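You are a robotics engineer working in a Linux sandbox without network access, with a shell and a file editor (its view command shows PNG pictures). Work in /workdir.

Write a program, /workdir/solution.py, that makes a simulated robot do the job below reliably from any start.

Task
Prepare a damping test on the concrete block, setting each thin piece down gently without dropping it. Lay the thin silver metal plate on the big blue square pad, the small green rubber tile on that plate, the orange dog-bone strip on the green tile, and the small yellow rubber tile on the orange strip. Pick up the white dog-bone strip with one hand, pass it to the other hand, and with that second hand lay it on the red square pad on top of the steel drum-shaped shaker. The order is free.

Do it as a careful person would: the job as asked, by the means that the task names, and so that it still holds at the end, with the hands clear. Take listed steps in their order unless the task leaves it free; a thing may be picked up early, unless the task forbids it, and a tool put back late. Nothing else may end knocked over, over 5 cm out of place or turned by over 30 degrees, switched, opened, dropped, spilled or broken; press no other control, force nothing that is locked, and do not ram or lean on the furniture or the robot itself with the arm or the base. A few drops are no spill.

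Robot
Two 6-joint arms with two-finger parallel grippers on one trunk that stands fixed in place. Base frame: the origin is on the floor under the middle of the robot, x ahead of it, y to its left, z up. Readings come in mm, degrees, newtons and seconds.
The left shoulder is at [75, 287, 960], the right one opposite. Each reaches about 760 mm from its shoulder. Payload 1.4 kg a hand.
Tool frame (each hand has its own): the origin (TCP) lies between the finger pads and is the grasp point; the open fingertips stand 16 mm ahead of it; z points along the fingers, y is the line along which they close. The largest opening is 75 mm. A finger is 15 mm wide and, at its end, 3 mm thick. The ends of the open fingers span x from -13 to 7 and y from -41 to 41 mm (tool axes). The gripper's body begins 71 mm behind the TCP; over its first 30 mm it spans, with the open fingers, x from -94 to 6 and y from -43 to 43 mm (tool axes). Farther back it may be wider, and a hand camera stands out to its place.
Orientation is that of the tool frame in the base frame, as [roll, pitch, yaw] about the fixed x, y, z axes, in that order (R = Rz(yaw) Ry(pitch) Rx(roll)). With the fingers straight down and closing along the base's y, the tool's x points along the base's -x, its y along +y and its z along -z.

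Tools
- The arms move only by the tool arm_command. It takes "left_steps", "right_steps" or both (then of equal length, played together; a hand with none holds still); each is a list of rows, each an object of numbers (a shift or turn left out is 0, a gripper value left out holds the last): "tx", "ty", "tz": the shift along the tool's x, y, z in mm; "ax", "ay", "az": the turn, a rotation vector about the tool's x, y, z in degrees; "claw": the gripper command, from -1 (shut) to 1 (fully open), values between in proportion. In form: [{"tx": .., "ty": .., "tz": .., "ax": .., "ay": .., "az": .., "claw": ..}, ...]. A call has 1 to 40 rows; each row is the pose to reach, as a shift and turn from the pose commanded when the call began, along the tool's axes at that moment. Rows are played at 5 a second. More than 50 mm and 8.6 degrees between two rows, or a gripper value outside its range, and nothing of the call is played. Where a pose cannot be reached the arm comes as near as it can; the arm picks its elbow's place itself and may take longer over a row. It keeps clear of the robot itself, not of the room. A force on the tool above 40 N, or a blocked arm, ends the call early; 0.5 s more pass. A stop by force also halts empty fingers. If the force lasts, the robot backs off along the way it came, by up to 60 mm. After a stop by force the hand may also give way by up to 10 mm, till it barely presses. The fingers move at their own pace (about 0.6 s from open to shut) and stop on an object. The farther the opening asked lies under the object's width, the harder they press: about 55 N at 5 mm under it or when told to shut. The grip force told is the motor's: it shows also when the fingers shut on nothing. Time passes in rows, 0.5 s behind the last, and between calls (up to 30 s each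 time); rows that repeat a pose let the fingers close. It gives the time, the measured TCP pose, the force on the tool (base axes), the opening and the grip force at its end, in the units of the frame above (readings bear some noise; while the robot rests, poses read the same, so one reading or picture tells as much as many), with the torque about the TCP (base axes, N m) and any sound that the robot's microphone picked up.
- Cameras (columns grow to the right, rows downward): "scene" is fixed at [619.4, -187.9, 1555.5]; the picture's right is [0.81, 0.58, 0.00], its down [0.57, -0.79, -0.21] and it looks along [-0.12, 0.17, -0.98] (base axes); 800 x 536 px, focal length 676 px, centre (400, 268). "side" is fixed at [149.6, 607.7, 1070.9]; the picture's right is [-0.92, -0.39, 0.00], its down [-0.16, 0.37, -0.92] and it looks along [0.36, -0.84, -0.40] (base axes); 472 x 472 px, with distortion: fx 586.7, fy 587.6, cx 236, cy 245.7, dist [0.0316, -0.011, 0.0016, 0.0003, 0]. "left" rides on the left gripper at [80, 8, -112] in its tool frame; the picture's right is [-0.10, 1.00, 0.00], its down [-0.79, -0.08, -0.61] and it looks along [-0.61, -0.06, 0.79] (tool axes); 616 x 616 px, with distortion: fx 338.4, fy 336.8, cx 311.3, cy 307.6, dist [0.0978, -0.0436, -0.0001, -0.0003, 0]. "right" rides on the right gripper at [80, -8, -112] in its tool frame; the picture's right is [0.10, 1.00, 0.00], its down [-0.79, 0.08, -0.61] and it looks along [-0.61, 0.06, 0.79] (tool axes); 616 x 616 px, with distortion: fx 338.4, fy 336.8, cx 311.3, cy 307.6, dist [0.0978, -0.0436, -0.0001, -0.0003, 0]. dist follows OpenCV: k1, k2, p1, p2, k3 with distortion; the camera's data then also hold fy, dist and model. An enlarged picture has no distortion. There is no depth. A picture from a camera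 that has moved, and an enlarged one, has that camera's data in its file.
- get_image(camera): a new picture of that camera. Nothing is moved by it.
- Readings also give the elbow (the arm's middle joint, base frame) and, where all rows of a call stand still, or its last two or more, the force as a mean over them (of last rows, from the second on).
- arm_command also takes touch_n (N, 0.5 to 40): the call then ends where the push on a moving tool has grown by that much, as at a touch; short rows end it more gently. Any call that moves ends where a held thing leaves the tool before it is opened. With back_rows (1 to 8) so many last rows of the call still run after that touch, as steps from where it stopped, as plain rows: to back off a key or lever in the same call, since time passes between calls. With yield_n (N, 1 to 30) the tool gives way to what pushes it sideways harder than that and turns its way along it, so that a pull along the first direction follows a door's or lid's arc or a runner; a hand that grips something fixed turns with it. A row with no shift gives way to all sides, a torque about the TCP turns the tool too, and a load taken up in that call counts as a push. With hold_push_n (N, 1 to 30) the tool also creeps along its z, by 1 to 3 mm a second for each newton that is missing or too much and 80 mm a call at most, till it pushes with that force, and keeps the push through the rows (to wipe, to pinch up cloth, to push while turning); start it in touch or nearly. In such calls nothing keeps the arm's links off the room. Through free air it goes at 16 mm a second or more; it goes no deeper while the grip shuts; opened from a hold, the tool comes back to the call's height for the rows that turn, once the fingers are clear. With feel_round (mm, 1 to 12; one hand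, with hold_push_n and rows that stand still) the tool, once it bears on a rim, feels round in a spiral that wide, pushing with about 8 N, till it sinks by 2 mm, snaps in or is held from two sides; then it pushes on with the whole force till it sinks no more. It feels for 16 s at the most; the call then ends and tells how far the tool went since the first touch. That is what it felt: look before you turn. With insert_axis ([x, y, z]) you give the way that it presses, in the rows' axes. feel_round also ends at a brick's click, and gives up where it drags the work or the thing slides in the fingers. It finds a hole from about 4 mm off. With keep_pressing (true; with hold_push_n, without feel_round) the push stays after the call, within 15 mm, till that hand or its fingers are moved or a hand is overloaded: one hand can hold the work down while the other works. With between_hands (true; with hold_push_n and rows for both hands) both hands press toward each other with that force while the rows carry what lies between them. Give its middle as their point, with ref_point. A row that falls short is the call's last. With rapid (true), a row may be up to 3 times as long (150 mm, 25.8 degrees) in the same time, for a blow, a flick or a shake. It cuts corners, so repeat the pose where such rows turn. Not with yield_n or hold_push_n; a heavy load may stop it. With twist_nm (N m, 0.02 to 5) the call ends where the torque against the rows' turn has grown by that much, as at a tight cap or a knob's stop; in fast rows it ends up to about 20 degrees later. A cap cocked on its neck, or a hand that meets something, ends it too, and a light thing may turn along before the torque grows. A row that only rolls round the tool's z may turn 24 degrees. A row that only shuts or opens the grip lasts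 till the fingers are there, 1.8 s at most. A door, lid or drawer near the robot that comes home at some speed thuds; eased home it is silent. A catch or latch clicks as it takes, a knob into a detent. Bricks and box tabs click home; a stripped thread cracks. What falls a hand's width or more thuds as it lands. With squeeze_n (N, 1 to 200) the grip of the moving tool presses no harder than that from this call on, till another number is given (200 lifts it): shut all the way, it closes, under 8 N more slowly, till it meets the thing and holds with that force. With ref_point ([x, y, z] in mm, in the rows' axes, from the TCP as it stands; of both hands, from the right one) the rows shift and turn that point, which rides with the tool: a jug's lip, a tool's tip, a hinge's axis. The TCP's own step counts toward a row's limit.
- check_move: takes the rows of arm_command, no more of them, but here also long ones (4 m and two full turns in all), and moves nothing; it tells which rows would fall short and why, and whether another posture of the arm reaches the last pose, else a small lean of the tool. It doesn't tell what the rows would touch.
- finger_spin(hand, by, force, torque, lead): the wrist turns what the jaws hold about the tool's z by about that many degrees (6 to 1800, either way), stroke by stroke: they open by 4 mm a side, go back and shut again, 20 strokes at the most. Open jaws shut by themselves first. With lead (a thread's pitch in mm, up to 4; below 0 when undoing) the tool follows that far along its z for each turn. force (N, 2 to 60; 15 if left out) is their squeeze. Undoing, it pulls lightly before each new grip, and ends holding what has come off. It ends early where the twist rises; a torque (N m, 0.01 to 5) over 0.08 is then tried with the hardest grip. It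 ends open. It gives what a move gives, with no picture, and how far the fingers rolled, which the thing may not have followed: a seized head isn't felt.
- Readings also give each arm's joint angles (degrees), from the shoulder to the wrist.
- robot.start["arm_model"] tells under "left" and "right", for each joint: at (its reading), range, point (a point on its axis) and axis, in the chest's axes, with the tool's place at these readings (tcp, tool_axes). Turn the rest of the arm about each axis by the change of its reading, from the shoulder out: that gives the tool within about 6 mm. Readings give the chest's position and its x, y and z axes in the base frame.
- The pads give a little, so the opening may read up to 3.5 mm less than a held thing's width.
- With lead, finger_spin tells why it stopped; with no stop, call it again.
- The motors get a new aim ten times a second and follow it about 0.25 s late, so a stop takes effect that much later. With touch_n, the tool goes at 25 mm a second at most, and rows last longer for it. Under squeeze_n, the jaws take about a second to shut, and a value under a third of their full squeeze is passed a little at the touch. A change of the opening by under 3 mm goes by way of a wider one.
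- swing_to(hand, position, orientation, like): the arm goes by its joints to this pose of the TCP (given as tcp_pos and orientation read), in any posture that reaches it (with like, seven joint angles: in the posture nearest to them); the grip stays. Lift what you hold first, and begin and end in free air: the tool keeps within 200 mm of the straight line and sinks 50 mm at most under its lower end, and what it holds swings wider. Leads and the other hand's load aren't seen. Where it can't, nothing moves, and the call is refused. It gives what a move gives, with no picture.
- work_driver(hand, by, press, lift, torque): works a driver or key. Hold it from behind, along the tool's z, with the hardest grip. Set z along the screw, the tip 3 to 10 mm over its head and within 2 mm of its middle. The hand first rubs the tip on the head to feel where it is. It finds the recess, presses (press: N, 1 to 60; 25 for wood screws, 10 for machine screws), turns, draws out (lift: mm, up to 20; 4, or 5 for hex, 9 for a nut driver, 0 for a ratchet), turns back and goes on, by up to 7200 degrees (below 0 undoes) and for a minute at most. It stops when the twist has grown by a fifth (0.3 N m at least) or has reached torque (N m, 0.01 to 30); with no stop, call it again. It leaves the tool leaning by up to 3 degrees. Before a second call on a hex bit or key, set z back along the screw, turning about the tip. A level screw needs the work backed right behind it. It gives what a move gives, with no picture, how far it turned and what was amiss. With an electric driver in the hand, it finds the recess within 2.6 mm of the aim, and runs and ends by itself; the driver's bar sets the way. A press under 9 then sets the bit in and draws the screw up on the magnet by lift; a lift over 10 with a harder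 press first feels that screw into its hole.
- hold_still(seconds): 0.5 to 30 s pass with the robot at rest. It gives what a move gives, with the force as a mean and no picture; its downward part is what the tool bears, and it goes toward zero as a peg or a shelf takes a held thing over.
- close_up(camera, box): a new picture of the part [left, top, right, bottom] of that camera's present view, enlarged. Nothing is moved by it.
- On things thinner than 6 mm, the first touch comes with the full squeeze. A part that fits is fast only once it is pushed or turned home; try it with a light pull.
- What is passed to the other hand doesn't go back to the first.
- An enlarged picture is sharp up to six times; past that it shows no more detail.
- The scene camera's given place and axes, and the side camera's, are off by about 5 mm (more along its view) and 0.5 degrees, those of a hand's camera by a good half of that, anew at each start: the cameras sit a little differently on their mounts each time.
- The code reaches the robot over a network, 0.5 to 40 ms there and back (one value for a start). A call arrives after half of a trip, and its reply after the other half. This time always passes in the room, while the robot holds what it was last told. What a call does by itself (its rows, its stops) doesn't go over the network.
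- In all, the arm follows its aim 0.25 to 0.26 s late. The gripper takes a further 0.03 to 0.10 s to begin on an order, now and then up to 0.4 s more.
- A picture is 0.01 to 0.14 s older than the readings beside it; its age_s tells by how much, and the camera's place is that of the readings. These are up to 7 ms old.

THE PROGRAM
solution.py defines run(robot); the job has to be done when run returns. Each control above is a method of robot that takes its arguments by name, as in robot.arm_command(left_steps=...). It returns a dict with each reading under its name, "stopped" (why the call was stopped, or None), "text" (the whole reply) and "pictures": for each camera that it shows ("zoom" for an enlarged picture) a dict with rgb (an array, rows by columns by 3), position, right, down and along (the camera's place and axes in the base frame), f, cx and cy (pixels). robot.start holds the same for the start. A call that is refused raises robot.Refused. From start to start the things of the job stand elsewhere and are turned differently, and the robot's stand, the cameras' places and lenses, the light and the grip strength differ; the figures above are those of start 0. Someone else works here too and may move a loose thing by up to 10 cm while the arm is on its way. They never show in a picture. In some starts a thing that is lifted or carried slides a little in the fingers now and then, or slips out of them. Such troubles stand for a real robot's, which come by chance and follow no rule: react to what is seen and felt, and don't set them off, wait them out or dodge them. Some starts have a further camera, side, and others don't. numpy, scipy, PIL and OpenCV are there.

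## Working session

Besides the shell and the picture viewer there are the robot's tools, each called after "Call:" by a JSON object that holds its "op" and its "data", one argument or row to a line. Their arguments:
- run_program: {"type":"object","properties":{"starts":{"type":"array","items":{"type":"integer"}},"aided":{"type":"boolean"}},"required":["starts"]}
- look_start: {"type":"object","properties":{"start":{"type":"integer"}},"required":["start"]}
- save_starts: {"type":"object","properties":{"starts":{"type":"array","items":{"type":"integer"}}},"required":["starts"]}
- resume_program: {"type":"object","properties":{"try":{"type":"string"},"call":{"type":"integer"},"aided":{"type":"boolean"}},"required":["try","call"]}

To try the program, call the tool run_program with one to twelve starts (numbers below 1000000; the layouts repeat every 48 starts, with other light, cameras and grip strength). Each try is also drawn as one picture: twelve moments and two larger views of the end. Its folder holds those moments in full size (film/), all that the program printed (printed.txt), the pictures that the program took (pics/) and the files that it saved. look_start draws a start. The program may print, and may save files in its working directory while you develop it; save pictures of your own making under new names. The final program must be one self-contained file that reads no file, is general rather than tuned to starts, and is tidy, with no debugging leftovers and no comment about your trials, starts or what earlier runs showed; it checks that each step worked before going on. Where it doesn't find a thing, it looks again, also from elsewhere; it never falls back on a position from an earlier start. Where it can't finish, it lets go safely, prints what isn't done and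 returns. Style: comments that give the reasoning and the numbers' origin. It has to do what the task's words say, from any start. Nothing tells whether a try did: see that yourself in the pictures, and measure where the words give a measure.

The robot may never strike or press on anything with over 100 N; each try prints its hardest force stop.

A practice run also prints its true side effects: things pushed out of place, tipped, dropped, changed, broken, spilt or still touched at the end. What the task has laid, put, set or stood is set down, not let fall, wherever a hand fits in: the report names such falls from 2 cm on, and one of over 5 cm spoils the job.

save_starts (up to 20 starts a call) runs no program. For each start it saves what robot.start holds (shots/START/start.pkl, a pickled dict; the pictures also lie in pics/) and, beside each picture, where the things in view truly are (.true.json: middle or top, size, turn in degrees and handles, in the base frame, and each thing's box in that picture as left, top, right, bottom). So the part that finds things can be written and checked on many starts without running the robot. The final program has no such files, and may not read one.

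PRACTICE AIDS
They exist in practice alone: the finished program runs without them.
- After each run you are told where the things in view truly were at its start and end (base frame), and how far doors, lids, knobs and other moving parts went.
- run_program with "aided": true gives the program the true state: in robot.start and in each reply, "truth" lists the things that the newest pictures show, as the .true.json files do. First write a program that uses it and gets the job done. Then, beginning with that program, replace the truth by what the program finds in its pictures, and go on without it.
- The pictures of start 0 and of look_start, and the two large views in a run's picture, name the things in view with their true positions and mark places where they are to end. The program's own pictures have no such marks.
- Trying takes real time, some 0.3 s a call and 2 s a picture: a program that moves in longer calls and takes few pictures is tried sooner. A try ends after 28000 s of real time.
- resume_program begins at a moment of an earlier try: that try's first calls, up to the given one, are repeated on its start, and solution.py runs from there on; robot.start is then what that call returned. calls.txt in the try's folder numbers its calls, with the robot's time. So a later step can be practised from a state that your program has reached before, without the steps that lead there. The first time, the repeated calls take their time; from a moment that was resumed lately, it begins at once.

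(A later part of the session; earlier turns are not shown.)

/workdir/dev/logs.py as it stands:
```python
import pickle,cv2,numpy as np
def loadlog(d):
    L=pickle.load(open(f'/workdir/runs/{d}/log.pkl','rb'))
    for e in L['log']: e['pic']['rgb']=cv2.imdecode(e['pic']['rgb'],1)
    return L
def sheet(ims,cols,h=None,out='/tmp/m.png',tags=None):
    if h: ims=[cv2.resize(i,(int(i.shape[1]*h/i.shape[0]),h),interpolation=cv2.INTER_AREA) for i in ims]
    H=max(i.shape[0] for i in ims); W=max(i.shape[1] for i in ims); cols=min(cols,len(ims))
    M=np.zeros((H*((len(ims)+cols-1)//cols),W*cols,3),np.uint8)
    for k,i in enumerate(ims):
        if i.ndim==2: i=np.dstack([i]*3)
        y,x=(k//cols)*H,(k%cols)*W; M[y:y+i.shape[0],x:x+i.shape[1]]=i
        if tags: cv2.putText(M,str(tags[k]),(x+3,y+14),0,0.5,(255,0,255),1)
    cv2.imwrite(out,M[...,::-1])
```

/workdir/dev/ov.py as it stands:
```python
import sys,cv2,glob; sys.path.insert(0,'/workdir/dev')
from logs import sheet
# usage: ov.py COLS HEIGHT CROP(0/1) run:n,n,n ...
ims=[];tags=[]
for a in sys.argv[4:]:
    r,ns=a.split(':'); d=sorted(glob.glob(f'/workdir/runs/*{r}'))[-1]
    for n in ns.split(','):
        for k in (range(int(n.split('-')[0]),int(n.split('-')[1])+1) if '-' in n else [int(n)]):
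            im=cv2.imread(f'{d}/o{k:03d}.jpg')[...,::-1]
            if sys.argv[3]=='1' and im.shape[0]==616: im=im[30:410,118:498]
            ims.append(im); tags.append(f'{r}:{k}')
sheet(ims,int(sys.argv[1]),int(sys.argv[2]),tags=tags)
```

Call:
{"op": "run_program", "data": {
  "starts": [34,43,38,46,45,58,52,91,86,79,56,75]
}}

```text
start 34: the program ran to its end; ended at 281 s after 142 calls; force stops 0; side effects: none; picture: runs/017_start34/film.png
truly, at the start (base frame, mm): shim middle [391.0, -154.0, 551.0], turned -141.0 degrees; impact pad middle [395.0, 0.0, 560.0], turned -91.0 degrees; rubber sample middle [442.0, 135.0, 558.0], turned -154.0 degrees; tensile coupon middle [644.0, 125.0, 553.0], turned -88.0 degrees; tensile coupon middle [550.0, 145.0, 553.0], turned 0.0 degrees; impact pad middle [620.0, -120.0, 896.0], turned -90.0 degrees; rubber sample middle [485.0, 25.0, 580.0], turned -90.0 degrees; specimen shaker table middle [623.0, -124.0, 868.0], slid to -0.0 (shut -5.0, open 5.0)
truly, at the end (base frame, mm): shim middle [397.0, -2.0, 571.0], turned -140.0 degrees; impact pad middle [395.0, 0.0, 560.0], turned -91.0 degrees; rubber sample middle [401.0, -3.0, 580.0], turned 141.0 degrees; tensile coupon middle [403.0, -5.0, 591.0], turned -40.0 degrees; tensile coupon middle [623.0, -119.0, 909.0], turned -170.0 degrees; impact pad middle [620.0, -120.0, 896.0], turned -90.0 degrees; rubber sample middle [405.0, -6.0, 602.0], turned -125.0 degrees; sweep controller power switch middle [402.0, -456.0, 616.0], turned to -0.0 degrees (shut 0.0, open 44.0); sweep controller level dial middle [407.0, -530.0, 619.0], turned to 0.0 degrees (shut 0.0, open 100.0); right wing middle [728.0, 518.0, 979.0], turned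 to 0.0 degrees (shut -5.0, open 5.0); specimen shaker table middle [623.0, -124.0, 868.0], slid to -0.1 (shut -5.0, open 5.0); sweep controller start button middle [412.0, -604.0, 617.0], slid to -0.0 (shut 0.0, open 3.0)
truly, parts that move: specimen shaker table slides from -5 (shut) to 5 (open) mm: -0 at the start, -0.2 to -0 on the way, -0.1 at the end; sweep controller power switch turns from 0 (shut) to 44 (open) degrees: -0 at the start, -0 to -0 on the way, -0 at the end; sweep controller level dial turns from 0 (shut) to 100 (open) degrees: 0 at the start, 0 to 0 on the way, 0 at the end; grey cooling blower speed dial turns from 0 (shut) to 100 (open) degrees: 0 at the start, 0 to 0 on the way, 0 at the end; right wing turns from -5 (shut) to 5 (open) degrees: 0 at the start, 0 to 0 on the way, 0 at the end; sweep controller start button slides from 0 (shut) to 3 (open) mm: -0 at the start, -0 to -0 on the way, -0 at the end
Done: the stack stands on the blue pad and the white strip lies on the red pad.
calls 142 looks 49 cpu 77

start 43: the program ran to its end; ended at 331 s after 156 calls; force stops 0; side effects: none; picture: runs/017_start43/film.png
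truly, at the start (base frame, mm): shim middle [424.0, -75.0, 551.0], turned -38.0 degrees; impact pad middle [410.0, 15.0, 560.0], turned -90.0 degrees; rubber sample middle [424.0, 95.0, 558.0], turned -89.0 degrees; tensile coupon middle [673.0, 96.0, 553.0], turned 6.0 degrees; tensile coupon middle [524.0, 78.0, 553.0], turned -161.0 degrees; impact pad middle [620.0, -120.0, 896.0], turned -90.0 degrees; rubber sample middle [485.0, 25.0, 580.0], turned -90.0 degrees; specimen shaker table middle [623.0, -124.0, 868.0], slid to -0.0 (shut -5.0, open 5.0)
truly, at the end (base frame, mm): shim middle [414.0, 18.0, 571.0], turned 41.0 degrees; impact pad middle [410.0, 15.0, 560.0], turned -90.0 degrees; rubber sample middle [415.0, 17.0, 580.0], turned -119.0 degrees; tensile coupon middle [416.0, 15.0, 591.0], turned -40.0 degrees; tensile coupon middle [621.0, -118.0, 909.0], turned 10.0 degrees; impact pad middle [620.0, -120.0, 896.0], turned -90.0 degrees; rubber sample middle [418.0, 12.0, 602.0], turned -40.0 degrees; sweep controller power switch middle [402.0, -456.0, 616.0], turned to -0.0 degrees (shut 0.0, open 44.0); sweep controller level dial middle [407.0, -530.0, 619.0], turned to 0.0 degrees (shut 0.0, open 100.0); right wing middle [728.0, 518.0, 979.0], turned to 0.0 degrees (shut -5.0, open 5.0); specimen shaker table middle [623.0, -124.0, 868.0], slid to -0.1 (shut -5.0, open 5.0); sweep controller start button middle [412.0, -604.0, 617.0], slid to -0.0 (shut 0.0, open 3.0)
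truly, parts that move: specimen shaker table slides from -5 (shut) to 5 (open) mm: -0 at the start, -0.1 to -0 on the way, -0.1 at the end; sweep controller power switch turns from 0 (shut) to 44 (open) degrees: -0 at the start, -0 to -0 on the way, -0 at the end; sweep controller level dial turns from 0 (shut) to 100 (open) degrees: 0 at the start, 0 to 0 on the way, 0 at the end; grey cooling blower speed dial turns from 0 (shut) to 100 (open) degrees: 0 at the start, 0 to 0 on the way, 0 at the end; right wing turns from -5 (shut) to 5 (open) degrees: 0 at the start, 0 to 0 on the way, 0 at the end; sweep controller start button slides from 0 (shut) to 3 (open) mm: -0 at the start, -0 to -0 on the way, -0 at the end
Done: the stack stands on the blue pad and the white strip lies on the red pad.
calls 156 looks 54 cpu 97

start 38: the program ran to its end; ended at 293 s after 145 calls; force stops 0; side effects: none; picture: runs/017_start38/film.png
truly, at the start (base frame, mm): shim middle [264.0, -368.0, 551.0], turned -166.0 degrees; impact pad middle [371.0, -279.0, 560.0], turned -135.0 degrees; rubber sample middle [454.0, -167.0, 558.0], turned 52.0 degrees; tensile coupon middle [549.0, -342.0, 553.0], turned -47.0 degrees; tensile coupon middle [529.0, -238.0, 553.0], turned -48.0 degrees; impact pad middle [424.0, -523.0, 896.0], turned -135.0 degrees; rubber sample middle [431.0, -325.0, 580.0], turned -135.0 degrees; specimen shaker table middle [424.0, -528.0, 868.0], slid to -0.0 (shut -5.0, open 5.0)
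truly, at the end (base frame, mm): shim middle [373.0, -279.0, 571.0], turned -170.0 degrees; impact pad middle [371.0, -279.0, 560.0], turned -135.0 degrees; rubber sample middle [377.0, -278.0, 580.0], turned 1.0 degrees; tensile coupon middle [380.0, -278.0, 591.0], turned 10.0 degrees; tensile coupon middle [429.0, -526.0, 909.0], turned 150.0 degrees; impact pad middle [424.0, -523.0, 896.0], turned -135.0 degrees; rubber sample middle [383.0, -275.0, 602.0], turned -58.0 degrees; specimen shaker table middle [424.0, -528.0, 868.0], slid to -0.0 (shut -5.0, open 5.0)
truly, parts that move: specimen shaker table slides from -5 (shut) to 5 (open) mm: -0 at the start, -0.2 to -0 on the way, -0 at the end; sweep controller level dial turns from 0 (shut) to 100 (open) degrees: 0 at the start, 0 to 0 on the way, 0 at the end
Setback: the white piece is not to be seen in its place.
Done: the stack stands on the blue pad and the white strip lies on the red pad.
calls 145 looks 51 cpu 84

start 46: the program ran to its end; ended at 301 s after 158 calls; force stops 0; side effects: none; picture: runs/017_start46/film.png
truly, at the start (base frame, mm): shim middle [674.0, -228.0, 551.0], turned 122.0 degrees; impact pad middle [473.0, 66.0, 560.0], turned 140.0 degrees; rubber sample middle [428.0, -13.0, 558.0], turned -19.0 degrees; tensile coupon middle [594.0, 201.0, 553.0], turned -34.0 degrees; tensile coupon middle [537.0, 157.0, 553.0], turned 156.0 degrees; impact pad middle [735.0, 0.0, 896.0], turned -45.0 degrees; rubber sample middle [537.0, 7.0, 580.0], turned -45.0 degrees; right wing middle [360.0, 528.0, 979.0], turned to 0.0 degrees (shut -5.0, open 5.0)
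truly, at the end (base frame, mm): shim middle [476.0, 70.0, 571.0], turned 130.0 degrees; impact pad middle [473.0, 66.0, 560.0], turned 140.0 degrees; rubber sample middle [476.0, 69.0, 580.0], turned 60.0 degrees; tensile coupon middle [478.0, 69.0, 591.0], turned -31.0 degrees; tensile coupon middle [736.0, 2.0, 909.0], turned 41.0 degrees; impact pad middle [735.0, 0.0, 896.0], turned -45.0 degrees; rubber sample middle [479.0, 69.0, 602.0], turned -110.0 degrees; right wing middle [360.0, 528.0, 979.0], turned to 0.0 degrees (shut -5.0, open 5.0); right aileron middle [657.0, 419.0, 966.0], turned to -0.0 degrees (shut -20.0, open 20.0)
truly, parts that move: right wing turns from -5 (shut) to 5 (open) degrees: 0 at the start, 0 to 0 on the way, 0 at the end; specimen shaker table slides from -5 (shut) to 5 (open) mm: -0 at the start, -0.1 to -0 on the way, -0.1 at the end; right aileron turns from -20 (shut) to 20 (open) degrees: -0 at the start, -0 to -0 on the way, -0 at the end; sweep controller power switch turns from 0 (shut) to 44 (open) degrees: -0 at the start, -0 to -0 on the way, -0 at the end; sweep controller level dial turns from 0 (shut) to 100 (open) degrees: 0 at the start, 0 to 0 on the way, 0 at the end; grey cooling blower speed dial turns from 0 (shut) to 100 (open) degrees: 0 at the start, 0 to 0 on the way, 0 at the end
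Done: the stack stands on the blue pad and the white strip lies on the red pad.
calls 158 looks 52 cpu 73

start 45: the program ran to its end; ended at 309 s after 152 calls; force stops 0; side effects: none; picture: runs/017_start45/film.png
truly, at the start (base frame, mm): shim middle [526.0, -103.0, 551.0], turned -97.0 degrees; impact pad middle [403.0, -44.0, 560.0], turned 52.0 degrees; rubber sample middle [325.0, 40.0, 558.0], turned 177.0 degrees; tensile coupon middle [529.0, 147.0, 553.0], turned 59.0 degrees; tensile coupon middle [428.0, 138.0, 553.0], turned 45.0 degrees; impact pad middle [665.0, 0.0, 896.0], turned -45.0 degrees; rubber sample middle [467.0, 7.0, 580.0], turned -45.0 degrees; right wing middle [289.0, 528.0, 979.0], turned to 0.0 degrees (shut -5.0, open 5.0)
truly, at the end (base frame, mm): shim middle [406.0, -43.0, 571.0], turned -139.0 degrees; impact pad middle [403.0, -44.0, 560.0], turned 52.0 degrees; rubber sample middle [410.0, -45.0, 580.0], turned 130.0 degrees; tensile coupon middle [411.0, -49.0, 591.0], turned 140.0 degrees; tensile coupon middle [669.0, 3.0, 909.0], turned -150.0 degrees; impact pad middle [665.0, 0.0, 896.0], turned -45.0 degrees; rubber sample middle [412.0, -50.0, 602.0], turned -128.0 degrees; right wing middle [289.0, 528.0, 979.0], turned to 0.0 degrees (shut -5.0, open 5.0); specimen shaker table middle [670.0, -1.0, 868.0], slid to -0.0 (shut -5.0, open 5.0)
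truly, parts that move: right wing turns from -5 (shut) to 5 (open) degrees: 0 at the start, 0 to 0 on the way, 0 at the end; grey cooling blower speed dial turns from 0 (shut) to 100 (open) degrees: 0 at the start, 0 to 0 on the way, 0 at the end; specimen shaker table slides from -5 (shut) to 5 (open) mm: -0 at the start, -0 to -0 on the way, -0 at the end; right aileron turns from -20 (shut) to 20 (open) degrees: -0 at the start, -0 to -0 on the way, -0 at the end; sweep controller power switch turns from 0 (shut) to 44 (open) degrees: -0 at the start, -0 to -0 on the way, -0 at the end; sweep controller level dial turns from 0 (shut) to 100 (open) degrees: 0 at the start, 0 to 0 on the way, 0 at the end
Setback: the green piece is gone from its place.
Done: the stack stands on the blue pad and the white strip lies on the red pad.
calls 152 looks 52 cpu 83

start 58: the program ran to its end; ended at 484 s after 187 calls; force stops 0; side effects: none; picture: runs/017_start58/film.png
truly, at the start (base frame, mm): shim middle [476.0, 196.0, 551.0], turned -89.0 degrees; impact pad middle [427.0, 264.0, 560.0], turned 24.0 degrees; rubber sample middle [260.0, 421.0, 558.0], turned 141.0 degrees; tensile coupon middle [358.0, 505.0, 553.0], turned -87.0 degrees; tensile coupon middle [426.0, 600.0, 553.0], turned -18.0 degrees; impact pad middle [559.0, 389.0, 896.0], turned -45.0 degrees; rubber sample middle [361.0, 396.0, 580.0], turned -45.0 degrees; specimen shaker table middle [564.0, 388.0, 868.0], slid to -0.0 (shut -5.0, open 5.0)
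truly, at the end (base frame, mm): shim middle [428.0, 265.0, 571.0], turned -50.0 degrees; impact pad middle [427.0, 265.0, 560.0], turned 24.0 degrees; rubber sample middle [428.0, 265.0, 580.0], turned 40.0 degrees; tensile coupon middle [358.0, 505.0, 553.0], turned -87.0 degrees; tensile coupon middle [308.0, 359.0, 553.0], turned 79.0 degrees; impact pad middle [559.0, 389.0, 896.0], turned -45.0 degrees; rubber sample middle [361.0, 396.0, 580.0], turned -45.0 degrees; specimen shaker table middle [564.0, 388.0, 868.0], slid to -0.0 (shut -5.0, open 5.0); grey cooling blower speed dial middle [630.0, 539.0, 590.0], turned to 0.0 degrees (shut 0.0, open 100.0)
truly, parts that move: specimen shaker table slides from -5 (shut) to 5 (open) mm: -0 at the start, -0 to -0 on the way, -0 at the end; grey cooling blower speed dial turns from 0 (shut) to 100 (open) degrees: 0 at the start, 0 to 0 on the way, 0 at the end; sweep controller power switch turns from 0 (shut) to 44 (open) degrees: -0 at the start, -0 to -0 on the way, -0 at the end; sweep controller level dial turns from 0 (shut) to 100 (open) degrees: 0 at the start, 0 to 0 on the way, 0 at the end; sweep controller start button slides from 0 (shut) to 3 (open) mm: -0 at the start, -0 to -0 on the way, -0 at the end
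Setback: the white piece is not to be seen in its place.
Setback: the white piece is not to be seen in its place.
Setback: the white piece is not to be seen in its place.
Setback: the white piece is not to be seen in its place.
Setback: the white piece is not to be seen in its place.
Setback: the white piece is not to be seen in its place.
Setback: the white piece is not to be seen in its place.
Setback: the white piece is not to be seen in its place.
Setback: the white piece is not to be seen in its place.
Setback: the white piece is not to be seen in its place.
Setback: the white piece is not to be seen in its place.
Setback: the white piece is not to be seen in its place.
Setback: the second hand missed the white strip.
Setback: the left arm fell short: it did not follow its rows.
Setback: the left arm fell short: it did not follow its rows.
Setback: the left arm fell short: it did not follow its rows.
Setback: the left arm fell short: it did not follow its rows.
Setback: the left arm fell short: it did not follow its rows.
Setback: the left arm fell short: it did not follow its rows.
Setback: the left arm fell short: it did not follow its rows.
Setback: the left arm fell short: it did not follow its rows.
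Setback: the left arm fell short: it did not follow its rows.
Setback: the left arm fell short: it did not follow its rows.
Setback: the left arm fell short: it did not follow its rows.
Setback: the left arm fell short: it did not follow its rows.
Setback: the left arm fell short: it did not follow its rows.
Setback: the left arm fell short: it did not follow its rows.
Setback: the left arm fell short: it did not follow its rows.
Setback: the left arm fell short: it did not follow its rows.
Setback: the left arm fell short: it did not follow its rows.
Setback: the left arm fell short: it did not follow its rows.
Setback: the left arm fell short: it did not follow its rows.
Setback: the left arm fell short: it did not follow its rows.
Setback: the left arm fell short: it did not follow its rows.
Setback: the left arm fell short: it did not follow its rows.
Setback: the left arm fell short: it did not follow its rows.
Not done: the white piece does not lie on the red one.
Not done: the orange piece does not lie on the green one.
Not done: the yellow piece does not lie on the orange one.
calls 187 looks 60 cpu 123

start 52: the program ran to its end; ended at 322 s after 165 calls; force stops 0; side effects: none; picture: runs/017_start52/film.png
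truly, at the start (base frame, mm): shim middle [558.0, -224.0, 551.0], turned -69.0 degrees; impact pad middle [421.0, -53.0, 560.0], turned -45.0 degrees; rubber sample middle [322.0, 32.0, 558.0], turned -35.0 degrees; tensile coupon middle [468.0, 77.0, 553.0], turned 55.0 degrees; tensile coupon middle [501.0, 178.0, 553.0], turned -45.0 degrees; impact pad middle [665.0, 0.0, 896.0], turned -45.0 degrees; rubber sample middle [467.0, 7.0, 580.0], turned -45.0 degrees; right wing middle [289.0, 528.0, 979.0], turned to 0.0 degrees (shut -5.0, open 5.0)
truly, at the end (base frame, mm): shim middle [421.0, -55.0, 571.0], turned 150.0 degrees; impact pad middle [420.0, -55.0, 560.0], turned -45.0 degrees; rubber sample middle [422.0, -56.0, 580.0], turned -130.0 degrees; tensile coupon middle [424.0, -55.0, 591.0], turned 10.0 degrees; tensile coupon middle [668.0, 3.0, 909.0], turned -150.0 degrees; impact pad middle [665.0, 0.0, 896.0], turned -45.0 degrees; rubber sample middle [426.0, -55.0, 602.0], turned 11.0 degrees; right wing middle [289.0, 528.0, 979.0], turned to 0.0 degrees (shut -5.0, open 5.0); specimen shaker table middle [670.0, 0.0, 868.0], slid to -0.0 (shut -5.0, open 5.0)
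truly, parts that move: right wing turns from -5 (shut) to 5 (open) degrees: 0 at the start, 0 to 0 on the way, 0 at the end; specimen shaker table slides from -5 (shut) to 5 (open) mm: -0 at the start, -0.1 to -0 on the way, -0 at the end; grey cooling blower speed dial turns from 0 (shut) to 100 (open) degrees: 0 at the start, 0 to 0 on the way, 0 at the end; sweep controller power switch turns from 0 (shut) to 44 (open) degrees: -0 at the start, -0 to -0 on the way, -0 at the end; sweep controller level dial turns from 0 (shut) to 100 (open) degrees: 0 at the start, 0 to 0 on the way, 0 at the end; sweep controller start button slides from 0 (shut) to 3 (open) mm: -0 at the start, -0 to -0 on the way, -0 at the end
Done: the stack stands on the blue pad and the white strip lies on the red pad.
calls 165 looks 57 cpu 87

start 91: the program ran to its end; ended at 300 s after 143 calls; force stops 0; side effects: none; picture: runs/017_start91/film.png
truly, at the start (base frame, mm): shim middle [424.0, -75.0, 551.0], turned -38.0 degrees; impact pad middle [410.0, 15.0, 560.0], turned -90.0 degrees; rubber sample middle [424.0, 95.0, 558.0], turned -89.0 degrees; tensile coupon middle [673.0, 96.0, 553.0], turned 6.0 degrees; tensile coupon middle [524.0, 78.0, 553.0], turned -161.0 degrees; impact pad middle [620.0, -120.0, 896.0], turned -90.0 degrees; rubber sample middle [485.0, 25.0, 580.0], turned -90.0 degrees; specimen shaker table middle [623.0, -124.0, 868.0], slid to -0.0 (shut -5.0, open 5.0)
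truly, at the end (base frame, mm): shim middle [411.0, 17.0, 571.0], turned -60.0 degrees; impact pad middle [410.0, 15.0, 560.0], turned -90.0 degrees; rubber sample middle [413.0, 15.0, 580.0], turned -120.0 degrees; tensile coupon middle [414.0, 15.0, 591.0], turned -39.0 degrees; tensile coupon middle [622.0, -121.0, 909.0], turned 0.0 degrees; impact pad middle [620.0, -120.0, 896.0], turned -90.0 degrees; rubber sample middle [416.0, 15.0, 602.0], turned -38.0 degrees; sweep controller power switch middle [402.0, -456.0, 616.0], turned to -0.0 degrees (shut 0.0, open 44.0); sweep controller level dial middle [407.0, -530.0, 619.0], turned to 0.0 degrees (shut 0.0, open 100.0); right wing middle [728.0, 518.0, 979.0], turned to 0.0 degrees (shut -5.0, open 5.0); specimen shaker table middle [623.0, -124.0, 868.0], slid to -0.0 (shut -5.0, open 5.0); sweep controller start button middle [412.0, -604.0, 617.0], slid to -0.0 (shut 0.0, open 3.0)
truly, parts that move: specimen shaker table slides from -5 (shut) to 5 (open) mm: -0 at the start, -0.1 to -0 on the way, -0 at the end; sweep controller power switch turns from 0 (shut) to 44 (open) degrees: -0 at the start, -0 to -0 on the way, -0 at the end; sweep controller level dial turns from 0 (shut) to 100 (open) degrees: 0 at the start, 0 to 0 on the way, 0 at the end; sweep controller start button slides from 0 (shut) to 3 (open) mm: -0 at the start, -0 to -0 on the way, -0 at the end; grey cooling blower speed dial turns from 0 (shut) to 100 (open) degrees: 0 at the start, 0 to 0 on the way, 0 at the end; right wing turns from -5 (shut) to 5 (open) degrees: 0 at the start, 0 to 0 on the way, 0 at the end
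Setback: the orange piece is gone from its place.
Done: the stack stands on the blue pad and the white strip lies on the red pad.
calls 143 looks 52 cpu 86

start 86: the program ran to its end; ended at 321 s after 149 calls; force stops 0; side effects: none; picture: runs/017_start86/film.png
truly, at the start (base frame, mm): shim middle [265.0, -368.0, 551.0], turned -166.0 degrees; impact pad middle [371.0, -279.0, 560.0], turned -135.0 degrees; rubber sample middle [454.0, -167.0, 558.0], turned 52.0 degrees; tensile coupon middle [549.0, -342.0, 553.0], turned -47.0 degrees; tensile coupon middle [529.0, -237.0, 553.0], turned -48.0 degrees; impact pad middle [424.0, -523.0, 896.0], turned -135.0 degrees; rubber sample middle [431.0, -325.0, 580.0], turned -135.0 degrees; specimen shaker table middle [424.0, -528.0, 868.0], slid to -0.0 (shut -5.0, open 5.0)
truly, at the end (base frame, mm): shim middle [374.0, -279.0, 571.0], turned -179.0 degrees; impact pad middle [371.0, -279.0, 560.0], turned -135.0 degrees; rubber sample middle [375.0, -280.0, 580.0], turned 1.0 degrees; tensile coupon middle [379.0, -280.0, 591.0], turned 10.0 degrees; tensile coupon middle [430.0, -526.0, 909.0], turned 151.0 degrees; impact pad middle [424.0, -523.0, 896.0], turned -135.0 degrees; rubber sample middle [381.0, -279.0, 602.0], turned -169.0 degrees; specimen shaker table middle [424.0, -528.0, 868.0], slid to -0.1 (shut -5.0, open 5.0)
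truly, parts that move: specimen shaker table slides from -5 (shut) to 5 (open) mm: -0 at the start, -0.4 to -0 on the way, -0.1 at the end; grey cooling blower speed dial turns from 0 (shut) to 100 (open) degrees: 0 at the start, 0 to 0 on the way, 0 at the end; sweep controller power switch turns from 0 (shut) to 44 (open) degrees: -0 at the start, -0 to -0 on the way, -0 at the end; sweep controller level dial turns from 0 (shut) to 100 (open) degrees: 0 at the start, 0 to 0 on the way, 0 at the end
Setback: the white piece is not to be seen in its place.
Done: the stack stands on the blue pad and the white strip lies on the red pad.
calls 149 looks 53 cpu 98

start 79: the program ran to its end; ended at 316 s after 161 calls; force stops 0; side effects: none; picture: runs/017_start79/film.png
truly, at the start (base frame, mm): shim middle [588.0, -157.0, 551.0], turned -11.0 degrees; impact pad middle [491.0, -53.0, 560.0], turned -45.0 degrees; rubber sample middle [448.0, 3.0, 558.0], turned 43.0 degrees; tensile coupon middle [629.0, 198.0, 553.0], turned -118.0 degrees; tensile coupon middle [510.0, 108.0, 553.0], turned -34.0 degrees; impact pad middle [735.0, 0.0, 896.0], turned -45.0 degrees; rubber sample middle [537.0, 7.0, 580.0], turned -45.0 degrees; right wing middle [360.0, 528.0, 979.0], turned to 0.0 degrees (shut -5.0, open 5.0)
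truly, at the end (base frame, mm): shim middle [493.0, -52.0, 571.0], turned 30.0 degrees; impact pad middle [492.0, -53.0, 560.0], turned -45.0 degrees; rubber sample middle [493.0, -55.0, 580.0], turned -63.0 degrees; tensile coupon middle [494.0, -56.0, 591.0], turned 139.0 degrees; tensile coupon middle [718.0, -7.0, 909.0], turned -158.0 degrees; impact pad middle [737.0, 0.0, 896.0], turned -43.0 degrees; rubber sample middle [494.0, -55.0, 602.0], turned -130.0 degrees; right wing middle [360.0, 528.0, 979.0], turned to 0.0 degrees (shut -5.0, open 5.0)
truly, parts that move: right wing turns from -5 (shut) to 5 (open) degrees: 0 at the start, 0 to 0 on the way, 0 at the end; specimen shaker table slides from -5 (shut) to 5 (open) mm: -0 at the start, -0.2 to -0 on the way, -0 at the end; grey cooling blower speed dial turns from 0 (shut) to 100 (open) degrees: 0 at the start, 0 to 0 on the way, 0 at the end; sweep controller power switch turns from 0 (shut) to 44 (open) degrees: -0 at the start, -0 to -0 on the way, -0 at the end; right aileron turns from -20 (shut) to 20 (open) degrees: -0 at the start, -0 to -0 on the way, -0 at the end; sweep controller level dial turns from 0 (shut) to 100 (open) degrees: 0 at the start, 0 to 0 on the way, 0 at the end
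Done: the stack stands on the blue pad and the white strip lies on the red pad.
calls 161 looks 52 cpu 77

start 56: the program ran to its end; ended at 298 s after 146 calls; force stops 0; side effects: none; picture: runs/017_start56/film.png
truly, at the start (base frame, mm): shim middle [508.0, -153.0, 551.0], turned -90.0 degrees; impact pad middle [441.0, -88.0, 560.0], turned 62.0 degrees; rubber sample middle [389.0, 34.0, 558.0], turned 151.0 degrees; tensile coupon middle [521.0, 118.0, 553.0], turned -130.0 degrees; tensile coupon middle [460.0, 134.0, 553.0], turned 46.0 degrees; impact pad middle [665.0, 0.0, 896.0], turned -45.0 degrees; rubber sample middle [467.0, 7.0, 580.0], turned -45.0 degrees; right wing middle [289.0, 528.0, 979.0], turned to 0.0 degrees (shut -5.0, open 5.0)
truly, at the end (base frame, mm): shim middle [444.0, -86.0, 571.0], turned -30.0 degrees; impact pad middle [441.0, -87.0, 560.0], turned 62.0 degrees; rubber sample middle [446.0, -89.0, 580.0], turned -147.0 degrees; tensile coupon middle [447.0, -92.0, 591.0], turned 130.0 degrees; tensile coupon middle [669.0, 2.0, 909.0], turned -150.0 degrees; impact pad middle [665.0, 0.0, 896.0], turned -45.0 degrees; rubber sample middle [450.0, -96.0, 602.0], turned -135.0 degrees; right wing middle [289.0, 528.0, 979.0], turned to 0.0 degrees (shut -5.0, open 5.0); right aileron middle [586.0, 419.0, 966.0], turned to -0.0 degrees (shut -20.0, open 20.0); specimen shaker table middle [670.0, 0.0, 868.0], slid to -0.0 (shut -5.0, open 5.0)
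truly, parts that move: right wing turns from -5 (shut) to 5 (open) degrees: 0 at the start, 0 to 0 on the way, 0 at the end; grey cooling blower speed dial turns from 0 (shut) to 100 (open) degrees: 0 at the start, 0 to 0 on the way, 0 at the end; specimen shaker table slides from -5 (shut) to 5 (open) mm: -0 at the start, -0.1 to -0 on the way, -0 at the end; right aileron turns from -20 (shut) to 20 (open) degrees: -0 at the start, -0 to -0 on the way, -0 at the end; sweep controller power switch turns from 0 (shut) to 44 (open) degrees: -0 at the start, -0 to -0 on the way, -0 at the end; sweep controller level dial turns from 0 (shut) to 100 (open) degrees: 0 at the start, 0 to 0 on the way, 0 at the end
Done: the stack stands on the blue pad and the white strip lies on the red pad.
calls 146 looks 51 cpu 83

start 75: the program ran to its end; ended at 291 s after 147 calls; force stops 0; side effects: none; picture: runs/017_start75/film.png
truly, at the start (base frame, mm): shim middle [473.0, -209.0, 551.0], turned -84.0 degrees; impact pad middle [399.0, -15.0, 560.0], turned 99.0 degrees; rubber sample middle [410.0, 85.0, 558.0], turned -104.0 degrees; tensile coupon middle [541.0, 80.0, 553.0], turned 174.0 degrees; tensile coupon middle [597.0, 143.0, 553.0], turned -9.0 degrees; impact pad middle [620.0, -120.0, 896.0], turned -90.0 degrees; rubber sample middle [485.0, 25.0, 580.0], turned -90.0 degrees; sweep controller power switch middle [402.0, -456.0, 616.0], turned to -0.0 degrees (shut 0.0, open 44.0); sweep controller level dial middle [407.0, -530.0, 619.0], turned to 0.0 degrees (shut 0.0, open 100.0)
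truly, at the end (base frame, mm): shim middle [404.0, -11.0, 571.0], turned -50.0 degrees; impact pad middle [399.0, -15.0, 560.0], turned 99.0 degrees; rubber sample middle [407.0, -14.0, 580.0], turned -49.0 degrees; tensile coupon middle [410.0, -17.0, 591.0], turned 131.0 degrees; tensile coupon middle [624.0, -119.0, 909.0], turned -160.0 degrees; impact pad middle [620.0, -120.0, 896.0], turned -90.0 degrees; rubber sample middle [409.0, -18.0, 602.0], turned -140.0 degrees; sweep controller power switch middle [402.0, -456.0, 616.0], turned to -0.0 degrees (shut 0.0, open 44.0); sweep controller level dial middle [407.0, -530.0, 619.0], turned to 0.0 degrees (shut 0.0, open 100.0); specimen shaker table middle [623.0, -124.0, 868.0], slid to -0.0 (shut -5.0, open 5.0); sweep controller start button middle [412.0, -604.0, 617.0], slid to -0.0 (shut 0.0, open 3.0)
truly, parts that move: sweep controller power switch turns from 0 (shut) to 44 (open) degrees: -0 at the start, -0 to -0 on the way, -0 at the end; sweep controller level dial turns from 0 (shut) to 100 (open) degrees: 0 at the start, 0 to 0 on the way, 0 at the end; specimen shaker table slides from -5 (shut) to 5 (open) mm: -0 at the start, -0.3 to -0 on the way, -0 at the end; sweep controller start button slides from 0 (shut) to 3 (open) mm: -0 at the start, -0 to -0 on the way, -0 at the end; grey cooling blower speed dial turns from 0 (shut) to 100 (open) degrees: 0 at the start, 0 to 0 on the way, 0 at the end; right wing turns from -5 (shut) to 5 (open) degrees: 0 at the start, 0 to 0 on the way, 0 at the end
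Done: the stack stands on the blue pad and the white strip lies on the red pad.
calls 147 looks 53 cpu 81
```

```bash
cd /workdir && cut -c1-215 runs/017_start58/trace.txt | grep -v "PRINT\|path least" | head -48
```

```text
[  2   1.7] look0S - re1.0/1.0 bl1.0/1.0 gr1.0/1.0 ye1.0/1.0 or1.0/1.0 pl0.9/1.0 bo0.8/0.4 re->[550.4 386.6 886. ][ 0.4  5.2 -0.   0.   0.  -0. ] bl->[417.5 258.  550. ] gr->[250.  415.6 550. ] ye->[350.1 389.7 572.
[  2   1.7] look1S l re1.0/0.2 bl1.0/1.0 gr1.0/1.0 ye0.9/1.0 or1.0/1.0 pl1.0/1.0 wh1.0/1.0 bo0.7/0.5 tip[ 248.6  351.  1003.8] d[ 7.  -5.3  1.4  2.3  0.9 -0.6] wh->[414.3 593.3 550. ] 3.1s
[  2   1.7] look2S r  tip[ 390.7 -300.9  868.4] d[ 0.  0.  0. -0.  0. -0.] 0.3s
[  2   1.7] == pick  white left {'heading': 180.0, 'along': -47.0, 'tilt': 30.0, 'lean': 0.0, 'skew': 0.0, 'opening': 37.0}
[  3  28.4]   move r len161 miss[ 0.7  0.4 -0.6][-0.  -0.  -0.2] F[-2.8  1.4 -2.9] w75.1
[  4  33.6]   move l len494 miss[ 0.2  1.2 -0.5][-0.  0.  0.] F[ 2.2  1.6 -0.6] w37.1
[  5  33.6] look3S l bl0.9/0.3 ye0.7/0.6 or1.0/1.0 pl0.0/0.1 wh0.8/0.8 bo0.9/0.3 tip[360.1 572.9 601.3] d[-4.2 -7.5  5.8  0.6  0.1 -0.1] wh->[412.4 595.9 550. ][ 2.6 -1.9 -0.  -0.   0.  -0. ] 1.0s
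[  6  37.3]   move l len54 miss[1.  0.3 0.3][ 0.2  0.1 -0. ] F[ 1.3  0.8 -1.2] w37.1
[  7  37.3] look4  l or0.9/0.9 wh0.7/1.0 bo0.9/0.3 tip[364.3 612.3 564. ] d[-0.7  0.1 -0.8  0.2  0.4 -0.3] 0.5s
[  8  39.6]   move l len3 miss[0.8 1.2 1.1][-0.1  0.2 -0. ] F[-1.8 -1.5  1. ] w37.1
[  9  42.0]   move l len13 miss[-0.5 -0.6 -0.4][-0.2  0.   0. ] F[-0.9 -2.2  1.8] w37.1
[ 11  43.9]   touch l borne True calls3 miss[-0.5 -0.9 -1.4] F[-1.7 -3.4  6.3]
[ 12  44.6]   relax l by[0.  0.1 0.2] lag[ 0.  -0.6  2.  -1.8 -0.4 -0.2]
[ 13  44.6] look5  l or0.8/0.9 wh0.7/1.0 bo1.0/0.2 tip[363.1 611.2 548.7] d[-0.5  0.3 -0.2  0.   0.1 -0. ] 0.3s
[ 14  46.2]   grip l 0 -> 22.7 53.5N moved[1.5 0.4 1.1]
[ 15  48.8]   move l len30 miss[-1.7 -3.4 -3. ][ 0.5  0.2 -0.2] F[-0.9 -1.4  0.5] w22.7
[ 16  48.8] look6  l ye0.2/0.2 or0.9/1.0 bo0.9/0.2 *wh0.7/0.8 tip[361.7 609.  576.5] d[ 0.8  0.3 -0.2 -0.1  0.   0. ] dhold[ 0.8 -0.3  0.5  0.   1.7  0.3] off[-141.5  207.6 -329. ] lev[-1.5  0.5] 0.5s
[ 16  48.8] == hand_over white left
[ 16  48.8]   handover (np.float64(0.05), array([370., 240., 720.]), 105, 0, -54, np.float64(85.0))
[ 17  60.1]   move l len556 miss[-2.1  0.9  0.5][ 0.  0. -0.] F[ 0.5  0.5 -1.3] w22.7
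[ 18  60.1] look7S l bl1.0/1.0 pl0.9/1.0 bo1.0/0.2 *wh0.7/0.8 tip[356.4 291.5 725. ] d[-0.9  1.4 -4.5 -0.4 -0.   0.1] dhold[ 0.   0.1 -0.  -0.2 -0.  -0.1] fits(6, 0) off[-181.6 -143.3 -181.8] lev[ 0.1 -0.6] 2.5s
[ 19  69.5]   move r len597 miss[-0.2 -0.1  2.5][-0.  -0.1 -0.1] F[0.7 0.  0.5] w44.1
[ 20  69.5] look8S r wh0.3/0.7 tip[394.  147.8 729.8] d[ 0. -0.  0.  0.  0.  0.] 0.9s
[ 20  69.5] TROUBLE the white piece is not to be seen in its place
[ 20  69.5] == hand_over white left
[ 20  69.5]   handover (np.float64(0.05), array([370., 240., 720.]), 105, 0, -54, np.float64(85.0))
[ 21  78.8]   move r len595 miss[-1.   0.8 -0.2][-0.1  0.5 -0.2] F[-3.9  1.3 -2.8] w44.1
[ 22  80.6]   move l len6 miss[-1.6 -0.6 -0.1][ 0.2 -0.  -0.1] F[-0.6 -0.1  0.2] w22.7
[ 23  80.6] look9S l bl1.0/1.0 pl1.0/1.0 bo1.0/0.2 *wh0.7/0.8 tip[356.  288.6 720.3] d[-0.2  0.1 -0.2  0.   0.   0. ] dhold[ 0.   0.  -0.  -0.1 -0.  -0. ] off[-182.1 -146.2 -186.6] lev[ 0.1 -0.1] 1.0s
[ 24  88.4]   move r len596 miss[ 1.8 -1.   2. ][ 0.2  0.  -0.1] F[-1.6 -1.8  1.7] w44.1
[ 25  88.4] look10S r wh0.4/0.7 tip[395.5 143.9 724.2] d[ 0.  0.  0.  0. -0. -0.] 1.1s
[ 25  88.4] TROUBLE the white piece is not to be seen in its place
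[ 25  88.4] == hand_over white left
[ 25  88.4]   handover (np.float64(0.05), array([370., 240., 720.]), 105, 0, -54, np.float64(85.0))
[ 26  98.1]   move r len594 miss[-1.4 -0.6 -2.7][-0.   0.6  0. ] F[-2.4  0.3 -2.5] w44.1
[ 27  99.9]   move l len1 miss[ 0.5 -0.2  0.3][-0.1 -0.1  0. ] F[0.6 0.3 0. ] w22.7
[ 28  99.9] look11S l bl1.0/1.0 pl1.0/1.0 bo1.0/0.2 *wh0.7/0.8 tip[357.8 288.5 720.6] d[-0.6 -0.2  0.   0.   0.   0.1] dhold[ 0.1  0.   0.  -0.1 -0.1 -0. ] off[-180.4 -146.2 -186.1] lev[-0.  -0.3] 1.0s
[ 29 107.5]   move r len596 miss[1.8 1.9 4. ][ 0.3 -0.1 -0.5] F[-1.6 -1.2  0.9] w44.1
[ 30 107.5] look12S r wh0.4/0.7 tip[397.3 146.9 727.1] d[ 0.  0. -0. -0.  0. -0.] 0.9s
[ 30 107.5] TROUBLE the white piece is not to be seen in its place
[ 30 107.5] == hand_over white left
[ 30 107.5]   handover (np.float64(0.04), array([370., 240., 720.]), 105, 0, -54, np.float64(85.0))
[ 31 116.8]   move r len596 miss[ 2.2  0.8 -2. ][-0.2  0.2 -0.1] F[ 1.9 -1.6  1.1] w44.1
[ 32 118.7]   move l len1 miss[-1.1 -1.6 -0. ][ 0.2 -0.1  0.2] F[-0.1 -0.5 -1.4] w22.7
[ 33 118.7] look13S l bl1.0/1.0 pl1.0/1.0 bo1.0/0.2 *wh0.7/0.8 tip[356.6 287.9 720. ] d[ 0.   0.1 -0.3 -0.   0.1 -0. ] dhold[ 0.1 -0.  -0.  -0.1 -0.   0. ] off[-181.7 -146.8 -186.9] lev[ 0.2 -0.1] 0.9s
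[ 34 126.2]   move r len594 miss[-0.7  0.9  1.4][-0.  -0.2 -0.3] F[-2.2 -1.8 -1.5] w44.1
[ 35 126.2] look14S r wh0.4/0.8 tip[393.1 145.3 723.5] d[ 0.  0. -0. -0. -0. -0.] 0.8s
[ 35 126.2] TROUBLE the white piece is not to be seen in its place
```

```bash
cd /workdir && cut -c1-235 runs/017_start58/trace.txt | grep -v "PRINT" | grep -B16 -A22 "second hand missed"
```

```text
[ 75 277.9]   path least38 0.0s kind0 ends38,99
[ 76 287.5]   move r len596 miss[ 0.5 -1.6  0.3][0.  0.2 0.1] F[ 4.3 -0.9  2.5] w44.1
[ 76 287.5]   path least26 0.1s kind0 ends27,26
[ 77 289.4]   move l len1 miss[ 0.4  0.2 -0.3][-0.1 -0.1 -0.2] F[-4.2 -1.2  1.4] w22.7
[ 78 289.4] look31S l bl1.0/1.0 pl0.9/1.0 bo1.0/0.2 *wh0.7/0.8 tip[358.5 287.9 719.4] d[-0.2  0.   0.  -0.   0.   0. ] dhold[ 0.2  0.   0.   0.  -0.1  0. ] off[-179.9 -145.6 -186.7] lev[-0.  -0.1] 1.0s
[ 78 289.4]   path least39 0.0s kind1 ends99,39
[ 79 297.1]   move r len598 miss[-0.1 -0.1  0.8][ 0.  -0.1  0.3] F[-0.5 -0.3 -0.6] w44.1
[ 80 297.1] look32S r ye1.0/0.4 wh0.5/0.8 tip[409.3 101.  716.7] d[ 10.5  -0.8 -45.8   2.8   1.7   3.7] wh->[371.4 241.4 716.1][ 0.4 -0.3 -3.1  0.2 -0.7 -0.1] 0.7s
[ 81 301.0]   move r len72 miss[-0.4 -0.1  2. ][-0.1  0.   0.1] F[-3.7 -2.6  3.6] w44.1
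[ 82 301.0] look33  r wh0.4/0.8 tip[389.1 170.5 718.1] d[ 0.  0. -0.  0. -0. -0.] 0.4s
[ 83 303.3]   move r len3 miss[1.  1.4 2.3][-0.1 -0.2 -0.2] F[1.3 0.8 0.1] w44.1
[ 84 305.1]   move r len3 miss[0.1 0.9 1.1][-0.  -0.1 -0.1] F[-1.3 -1.9 -2.1] w44.1
[ 85 307.2]   move r len17 miss[-1.2 -0.1  1. ][-0.1  0.  -0.1] F[-1.3 -1.7  0.7] w44.1
[ 86 307.2] look34  r wh0.3/0.8 tip[383.4 189.7 715.7] d[-0. -0. -0.  0.  0. -0.] 0.4s
[ 87 309.5]   move r len2 miss[-0.6 -0.2  0.6][-0.   0.1  0.1] F[-1.5 -1.8  0.7] w44.1
[ 88 310.7]   grip r 0 -> 19.3 53.2N moved[ 1.9 -0.   0. ]
[ 88 310.7] TROUBLE the second hand missed the white strip
[ 89 311.6]   grip r 31.3 -> 31.2 0.1N moved[-0.3 -0.1  0. ]
[ 90 314.4]   move r len40 miss[ 0.4 -1.2 -3.4][0.3 0.2 0.1] F[-1.8 -2.   2.3] w31.2
[ 91 314.4] look35S r  tip[386.1 188.1 752.1] d[-0. -0. -0. -0.  0. -0.] 0.2s
[ 91 314.4] == hand_over white left
[ 91 314.4]   handover None
[ 91 314.4] == put_away white left
[ 91 314.4]   path least25 0.0s kind0 ends25,99
[ 92 321.0]   move r len657 miss[ 0.6 -0.8 -3.8][ 0.   0.4 -0.3] F[ 0.7 -0.2 -1. ] w31.2
[ 92 321.0]   path least26 1.6s kind0 ends26,29
[ 93 329.6]   move l len651 miss[-0.8 -0.2 -0.6][-0.3  0.2  0.3] F[-1.3  1.5 -0.6] w22.7
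[ 94 329.6] look36S l bl1.0/0.3 gr1.0/0.3 ye0.9/0.5 or1.0/0.1 bo0.8/0.1 *wh0.5/0.8 tip[254.9 295.9 592.6] d[-0.3  0.1  1.5  0.  -0.1 -0.1] RIVAL[-3.2  0.1  0.8  0.2 -1.8  0.1] dhold[-0.7 -0.1  0.1 -0.1 -0.5  0.1] fits(6, 0) off[-287.7 
[ 95 334.0]   move l len25 miss[ 0.6  0.9 -0.8][-0.  0. -0.] F[0.5 1.9 2.3] w22.7
[ 96 334.0] look37S l bl1.0/0.3 gr1.0/0.4 ye0.9/0.8 or1.0/0.1 bo0.9/0.2 *wh0.5/0.8 tip[254.1 296.4 616.2] d[-0.7  1.5  0.2 -0.2 -0.1 -0.1] dhold[ 0.3  0.1 -0.3  0.1  0.5 -0.1] fits(7, 0) off[-288.6  -41.7 -290.2] lev[ 0.2 -0.2] 2.5s
[ 96 334.0]   path least6 0.1s kind1 ends33,6
[ 97 338.8]   move l len49 miss[-2.6  0.1  0.3][-0.4  0.1  0.3] F[ 0.4  1.2 -1.9] w22.7
[ 98 338.8] look38S l bl1.0/0.4 gr1.0/0.5 or0.8/0.6 bo0.9/0.1 *wh0.6/0.8 tip[284.5 289.3 577. ] d[ 0.1 -1.9  0.7  0.1 -0.  -0. ] RIVAL[-6.5  0.1 -0.1  0.3 -2.  -0.2] dhold[ 0.2 -0.  -0.3  0.1 -0.  -0. ] fits(6, 0) off[-258.   -49.1 -32
[ 99 343.6]   move l len20 miss[ 1.2 -0.1 -0.7][ 0.2  0.1 -0.1] F[ 0.5  0.5 -3.7] w22.7
[100 343.6] look39  l bl1.0/0.4 gr1.0/0.4 ye1.0/0.1 or0.9/0.6 *wh0.7/0.8 tip[286.8 289.  555.5] d[ 0.6 -1.   0.4  0.1 -0.1  0.1] dhold[ 0.8 -0.   0.2  0.  -0.1  0.1] fits(2, 0) off[-256.   -50.2 -350.8] lev[0.2 0.4] 0.5s
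[101 345.9]   move l len3 miss[-0.5 -0.1 -0.3][-0.   0.1  0.1] F[-1.  -0.3 -0.4] w22.7
[102 347.7]   move l len5 miss[3.6 2.7 1.6][ 0.4 -1.  -0.4] F[ 0.3 -0.3  5.4] w22.7
[104 349.6]   touch l borne True calls3 miss[ 4.3  2.3 -0.1] F[-0.5 -0.5 13.6]
[105 350.3]   relax l by[-0.4 -0.2  0.7] lag[-0.1 -0.6 -0.8 -0.6  0.1 -0.1]
```

```bash
cd /workdir && python3 dev/ov.py 3 520 0 017_start58:7,8,12,32,33,34;  cut -c1-215 runs/017_start58/trace.txt | grep -v "PRINT" | grep -m1 -B10 -A14 "did not follow"
```

```text
[157 447.1]   move l len2 miss[-0.4  0.  -0.3][-0.   0.  -0.1] F[ 1.1  0.6 -1. ] w43.0
[158 448.8]   move l len5 miss[-0.4  0.9  0.4][0.  0.1 0.1] F[-2.4 -1.3  3.5] w43.0
[159 449.8]   touch l borne True calls2 miss[-0.5  0.7  0.1] F[-2.5  0.1  5. ]
[160 450.5]   relax l by[0.1 0.  0.6] lag[ 0.7 -2.1  1.2 -1.4 -0.5 -0. ]
[161 450.5] look58  l bl1.0/0.6 pl1.0/0.3 bo1.0/0.1 *gr1.0/0.7 tip[416.9 260.1 575.9] d[-0.6 -0.2 -0.1  0.  -0.   0. ] dhold[-0.1  0.  -0.1  0.1 -0.6  0.1] off[-0.1  0.6  0.4] lev[ 0.5 -0. ] 0.3s
[162 452.0]   grip l 54 -> 54.3 0.0N moved[ 0.8 -0.5  0.1]
[163 454.7]   move l len40 miss[-1.4 -0.2 -1.5][0.1 0.1 0. ] F[ 2.4 -1.1 -1.9] w54.3
[164 454.7] look59S l bl0.9/0.9 pl1.0/0.3 gr1.0/1.0 bo1.0/0.1 tip[416.5 260.1 614.2] d[ 0.1 -0.1 -0.   0.   0.   0. ] 0.8s
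[164 454.7] == pick  orange left {'heading': 0.0, 'along': 47.0, 'tilt': 15.0, 'lean': 0.0, 'skew': 0.0, 'opening': 37.0}
[164 454.7]   path least15 3.1s kind0 ends15,34
[165 462.9] TROUBLE the left arm fell short: it did not follow its rows
[181 478.5] == finish 
[182 479.5] TROUBLE the left arm fell short: it did not follow its rows
[182 479.5] == finish 
[183 480.4] TROUBLE the left arm fell short: it did not follow its rows
[183 480.4] == finish 
[184 481.4] TROUBLE the left arm fell short: it did not follow its rows
[184 481.4] == finish 
[185 482.3] TROUBLE the left arm fell short: it did not follow its rows
[185 482.3] == finish 
[186 483.2] TROUBLE the left arm fell short: it did not follow its rows
[186 483.2] == finish 
[187 484.2] TROUBLE the left arm fell short: it did not follow its rows
```

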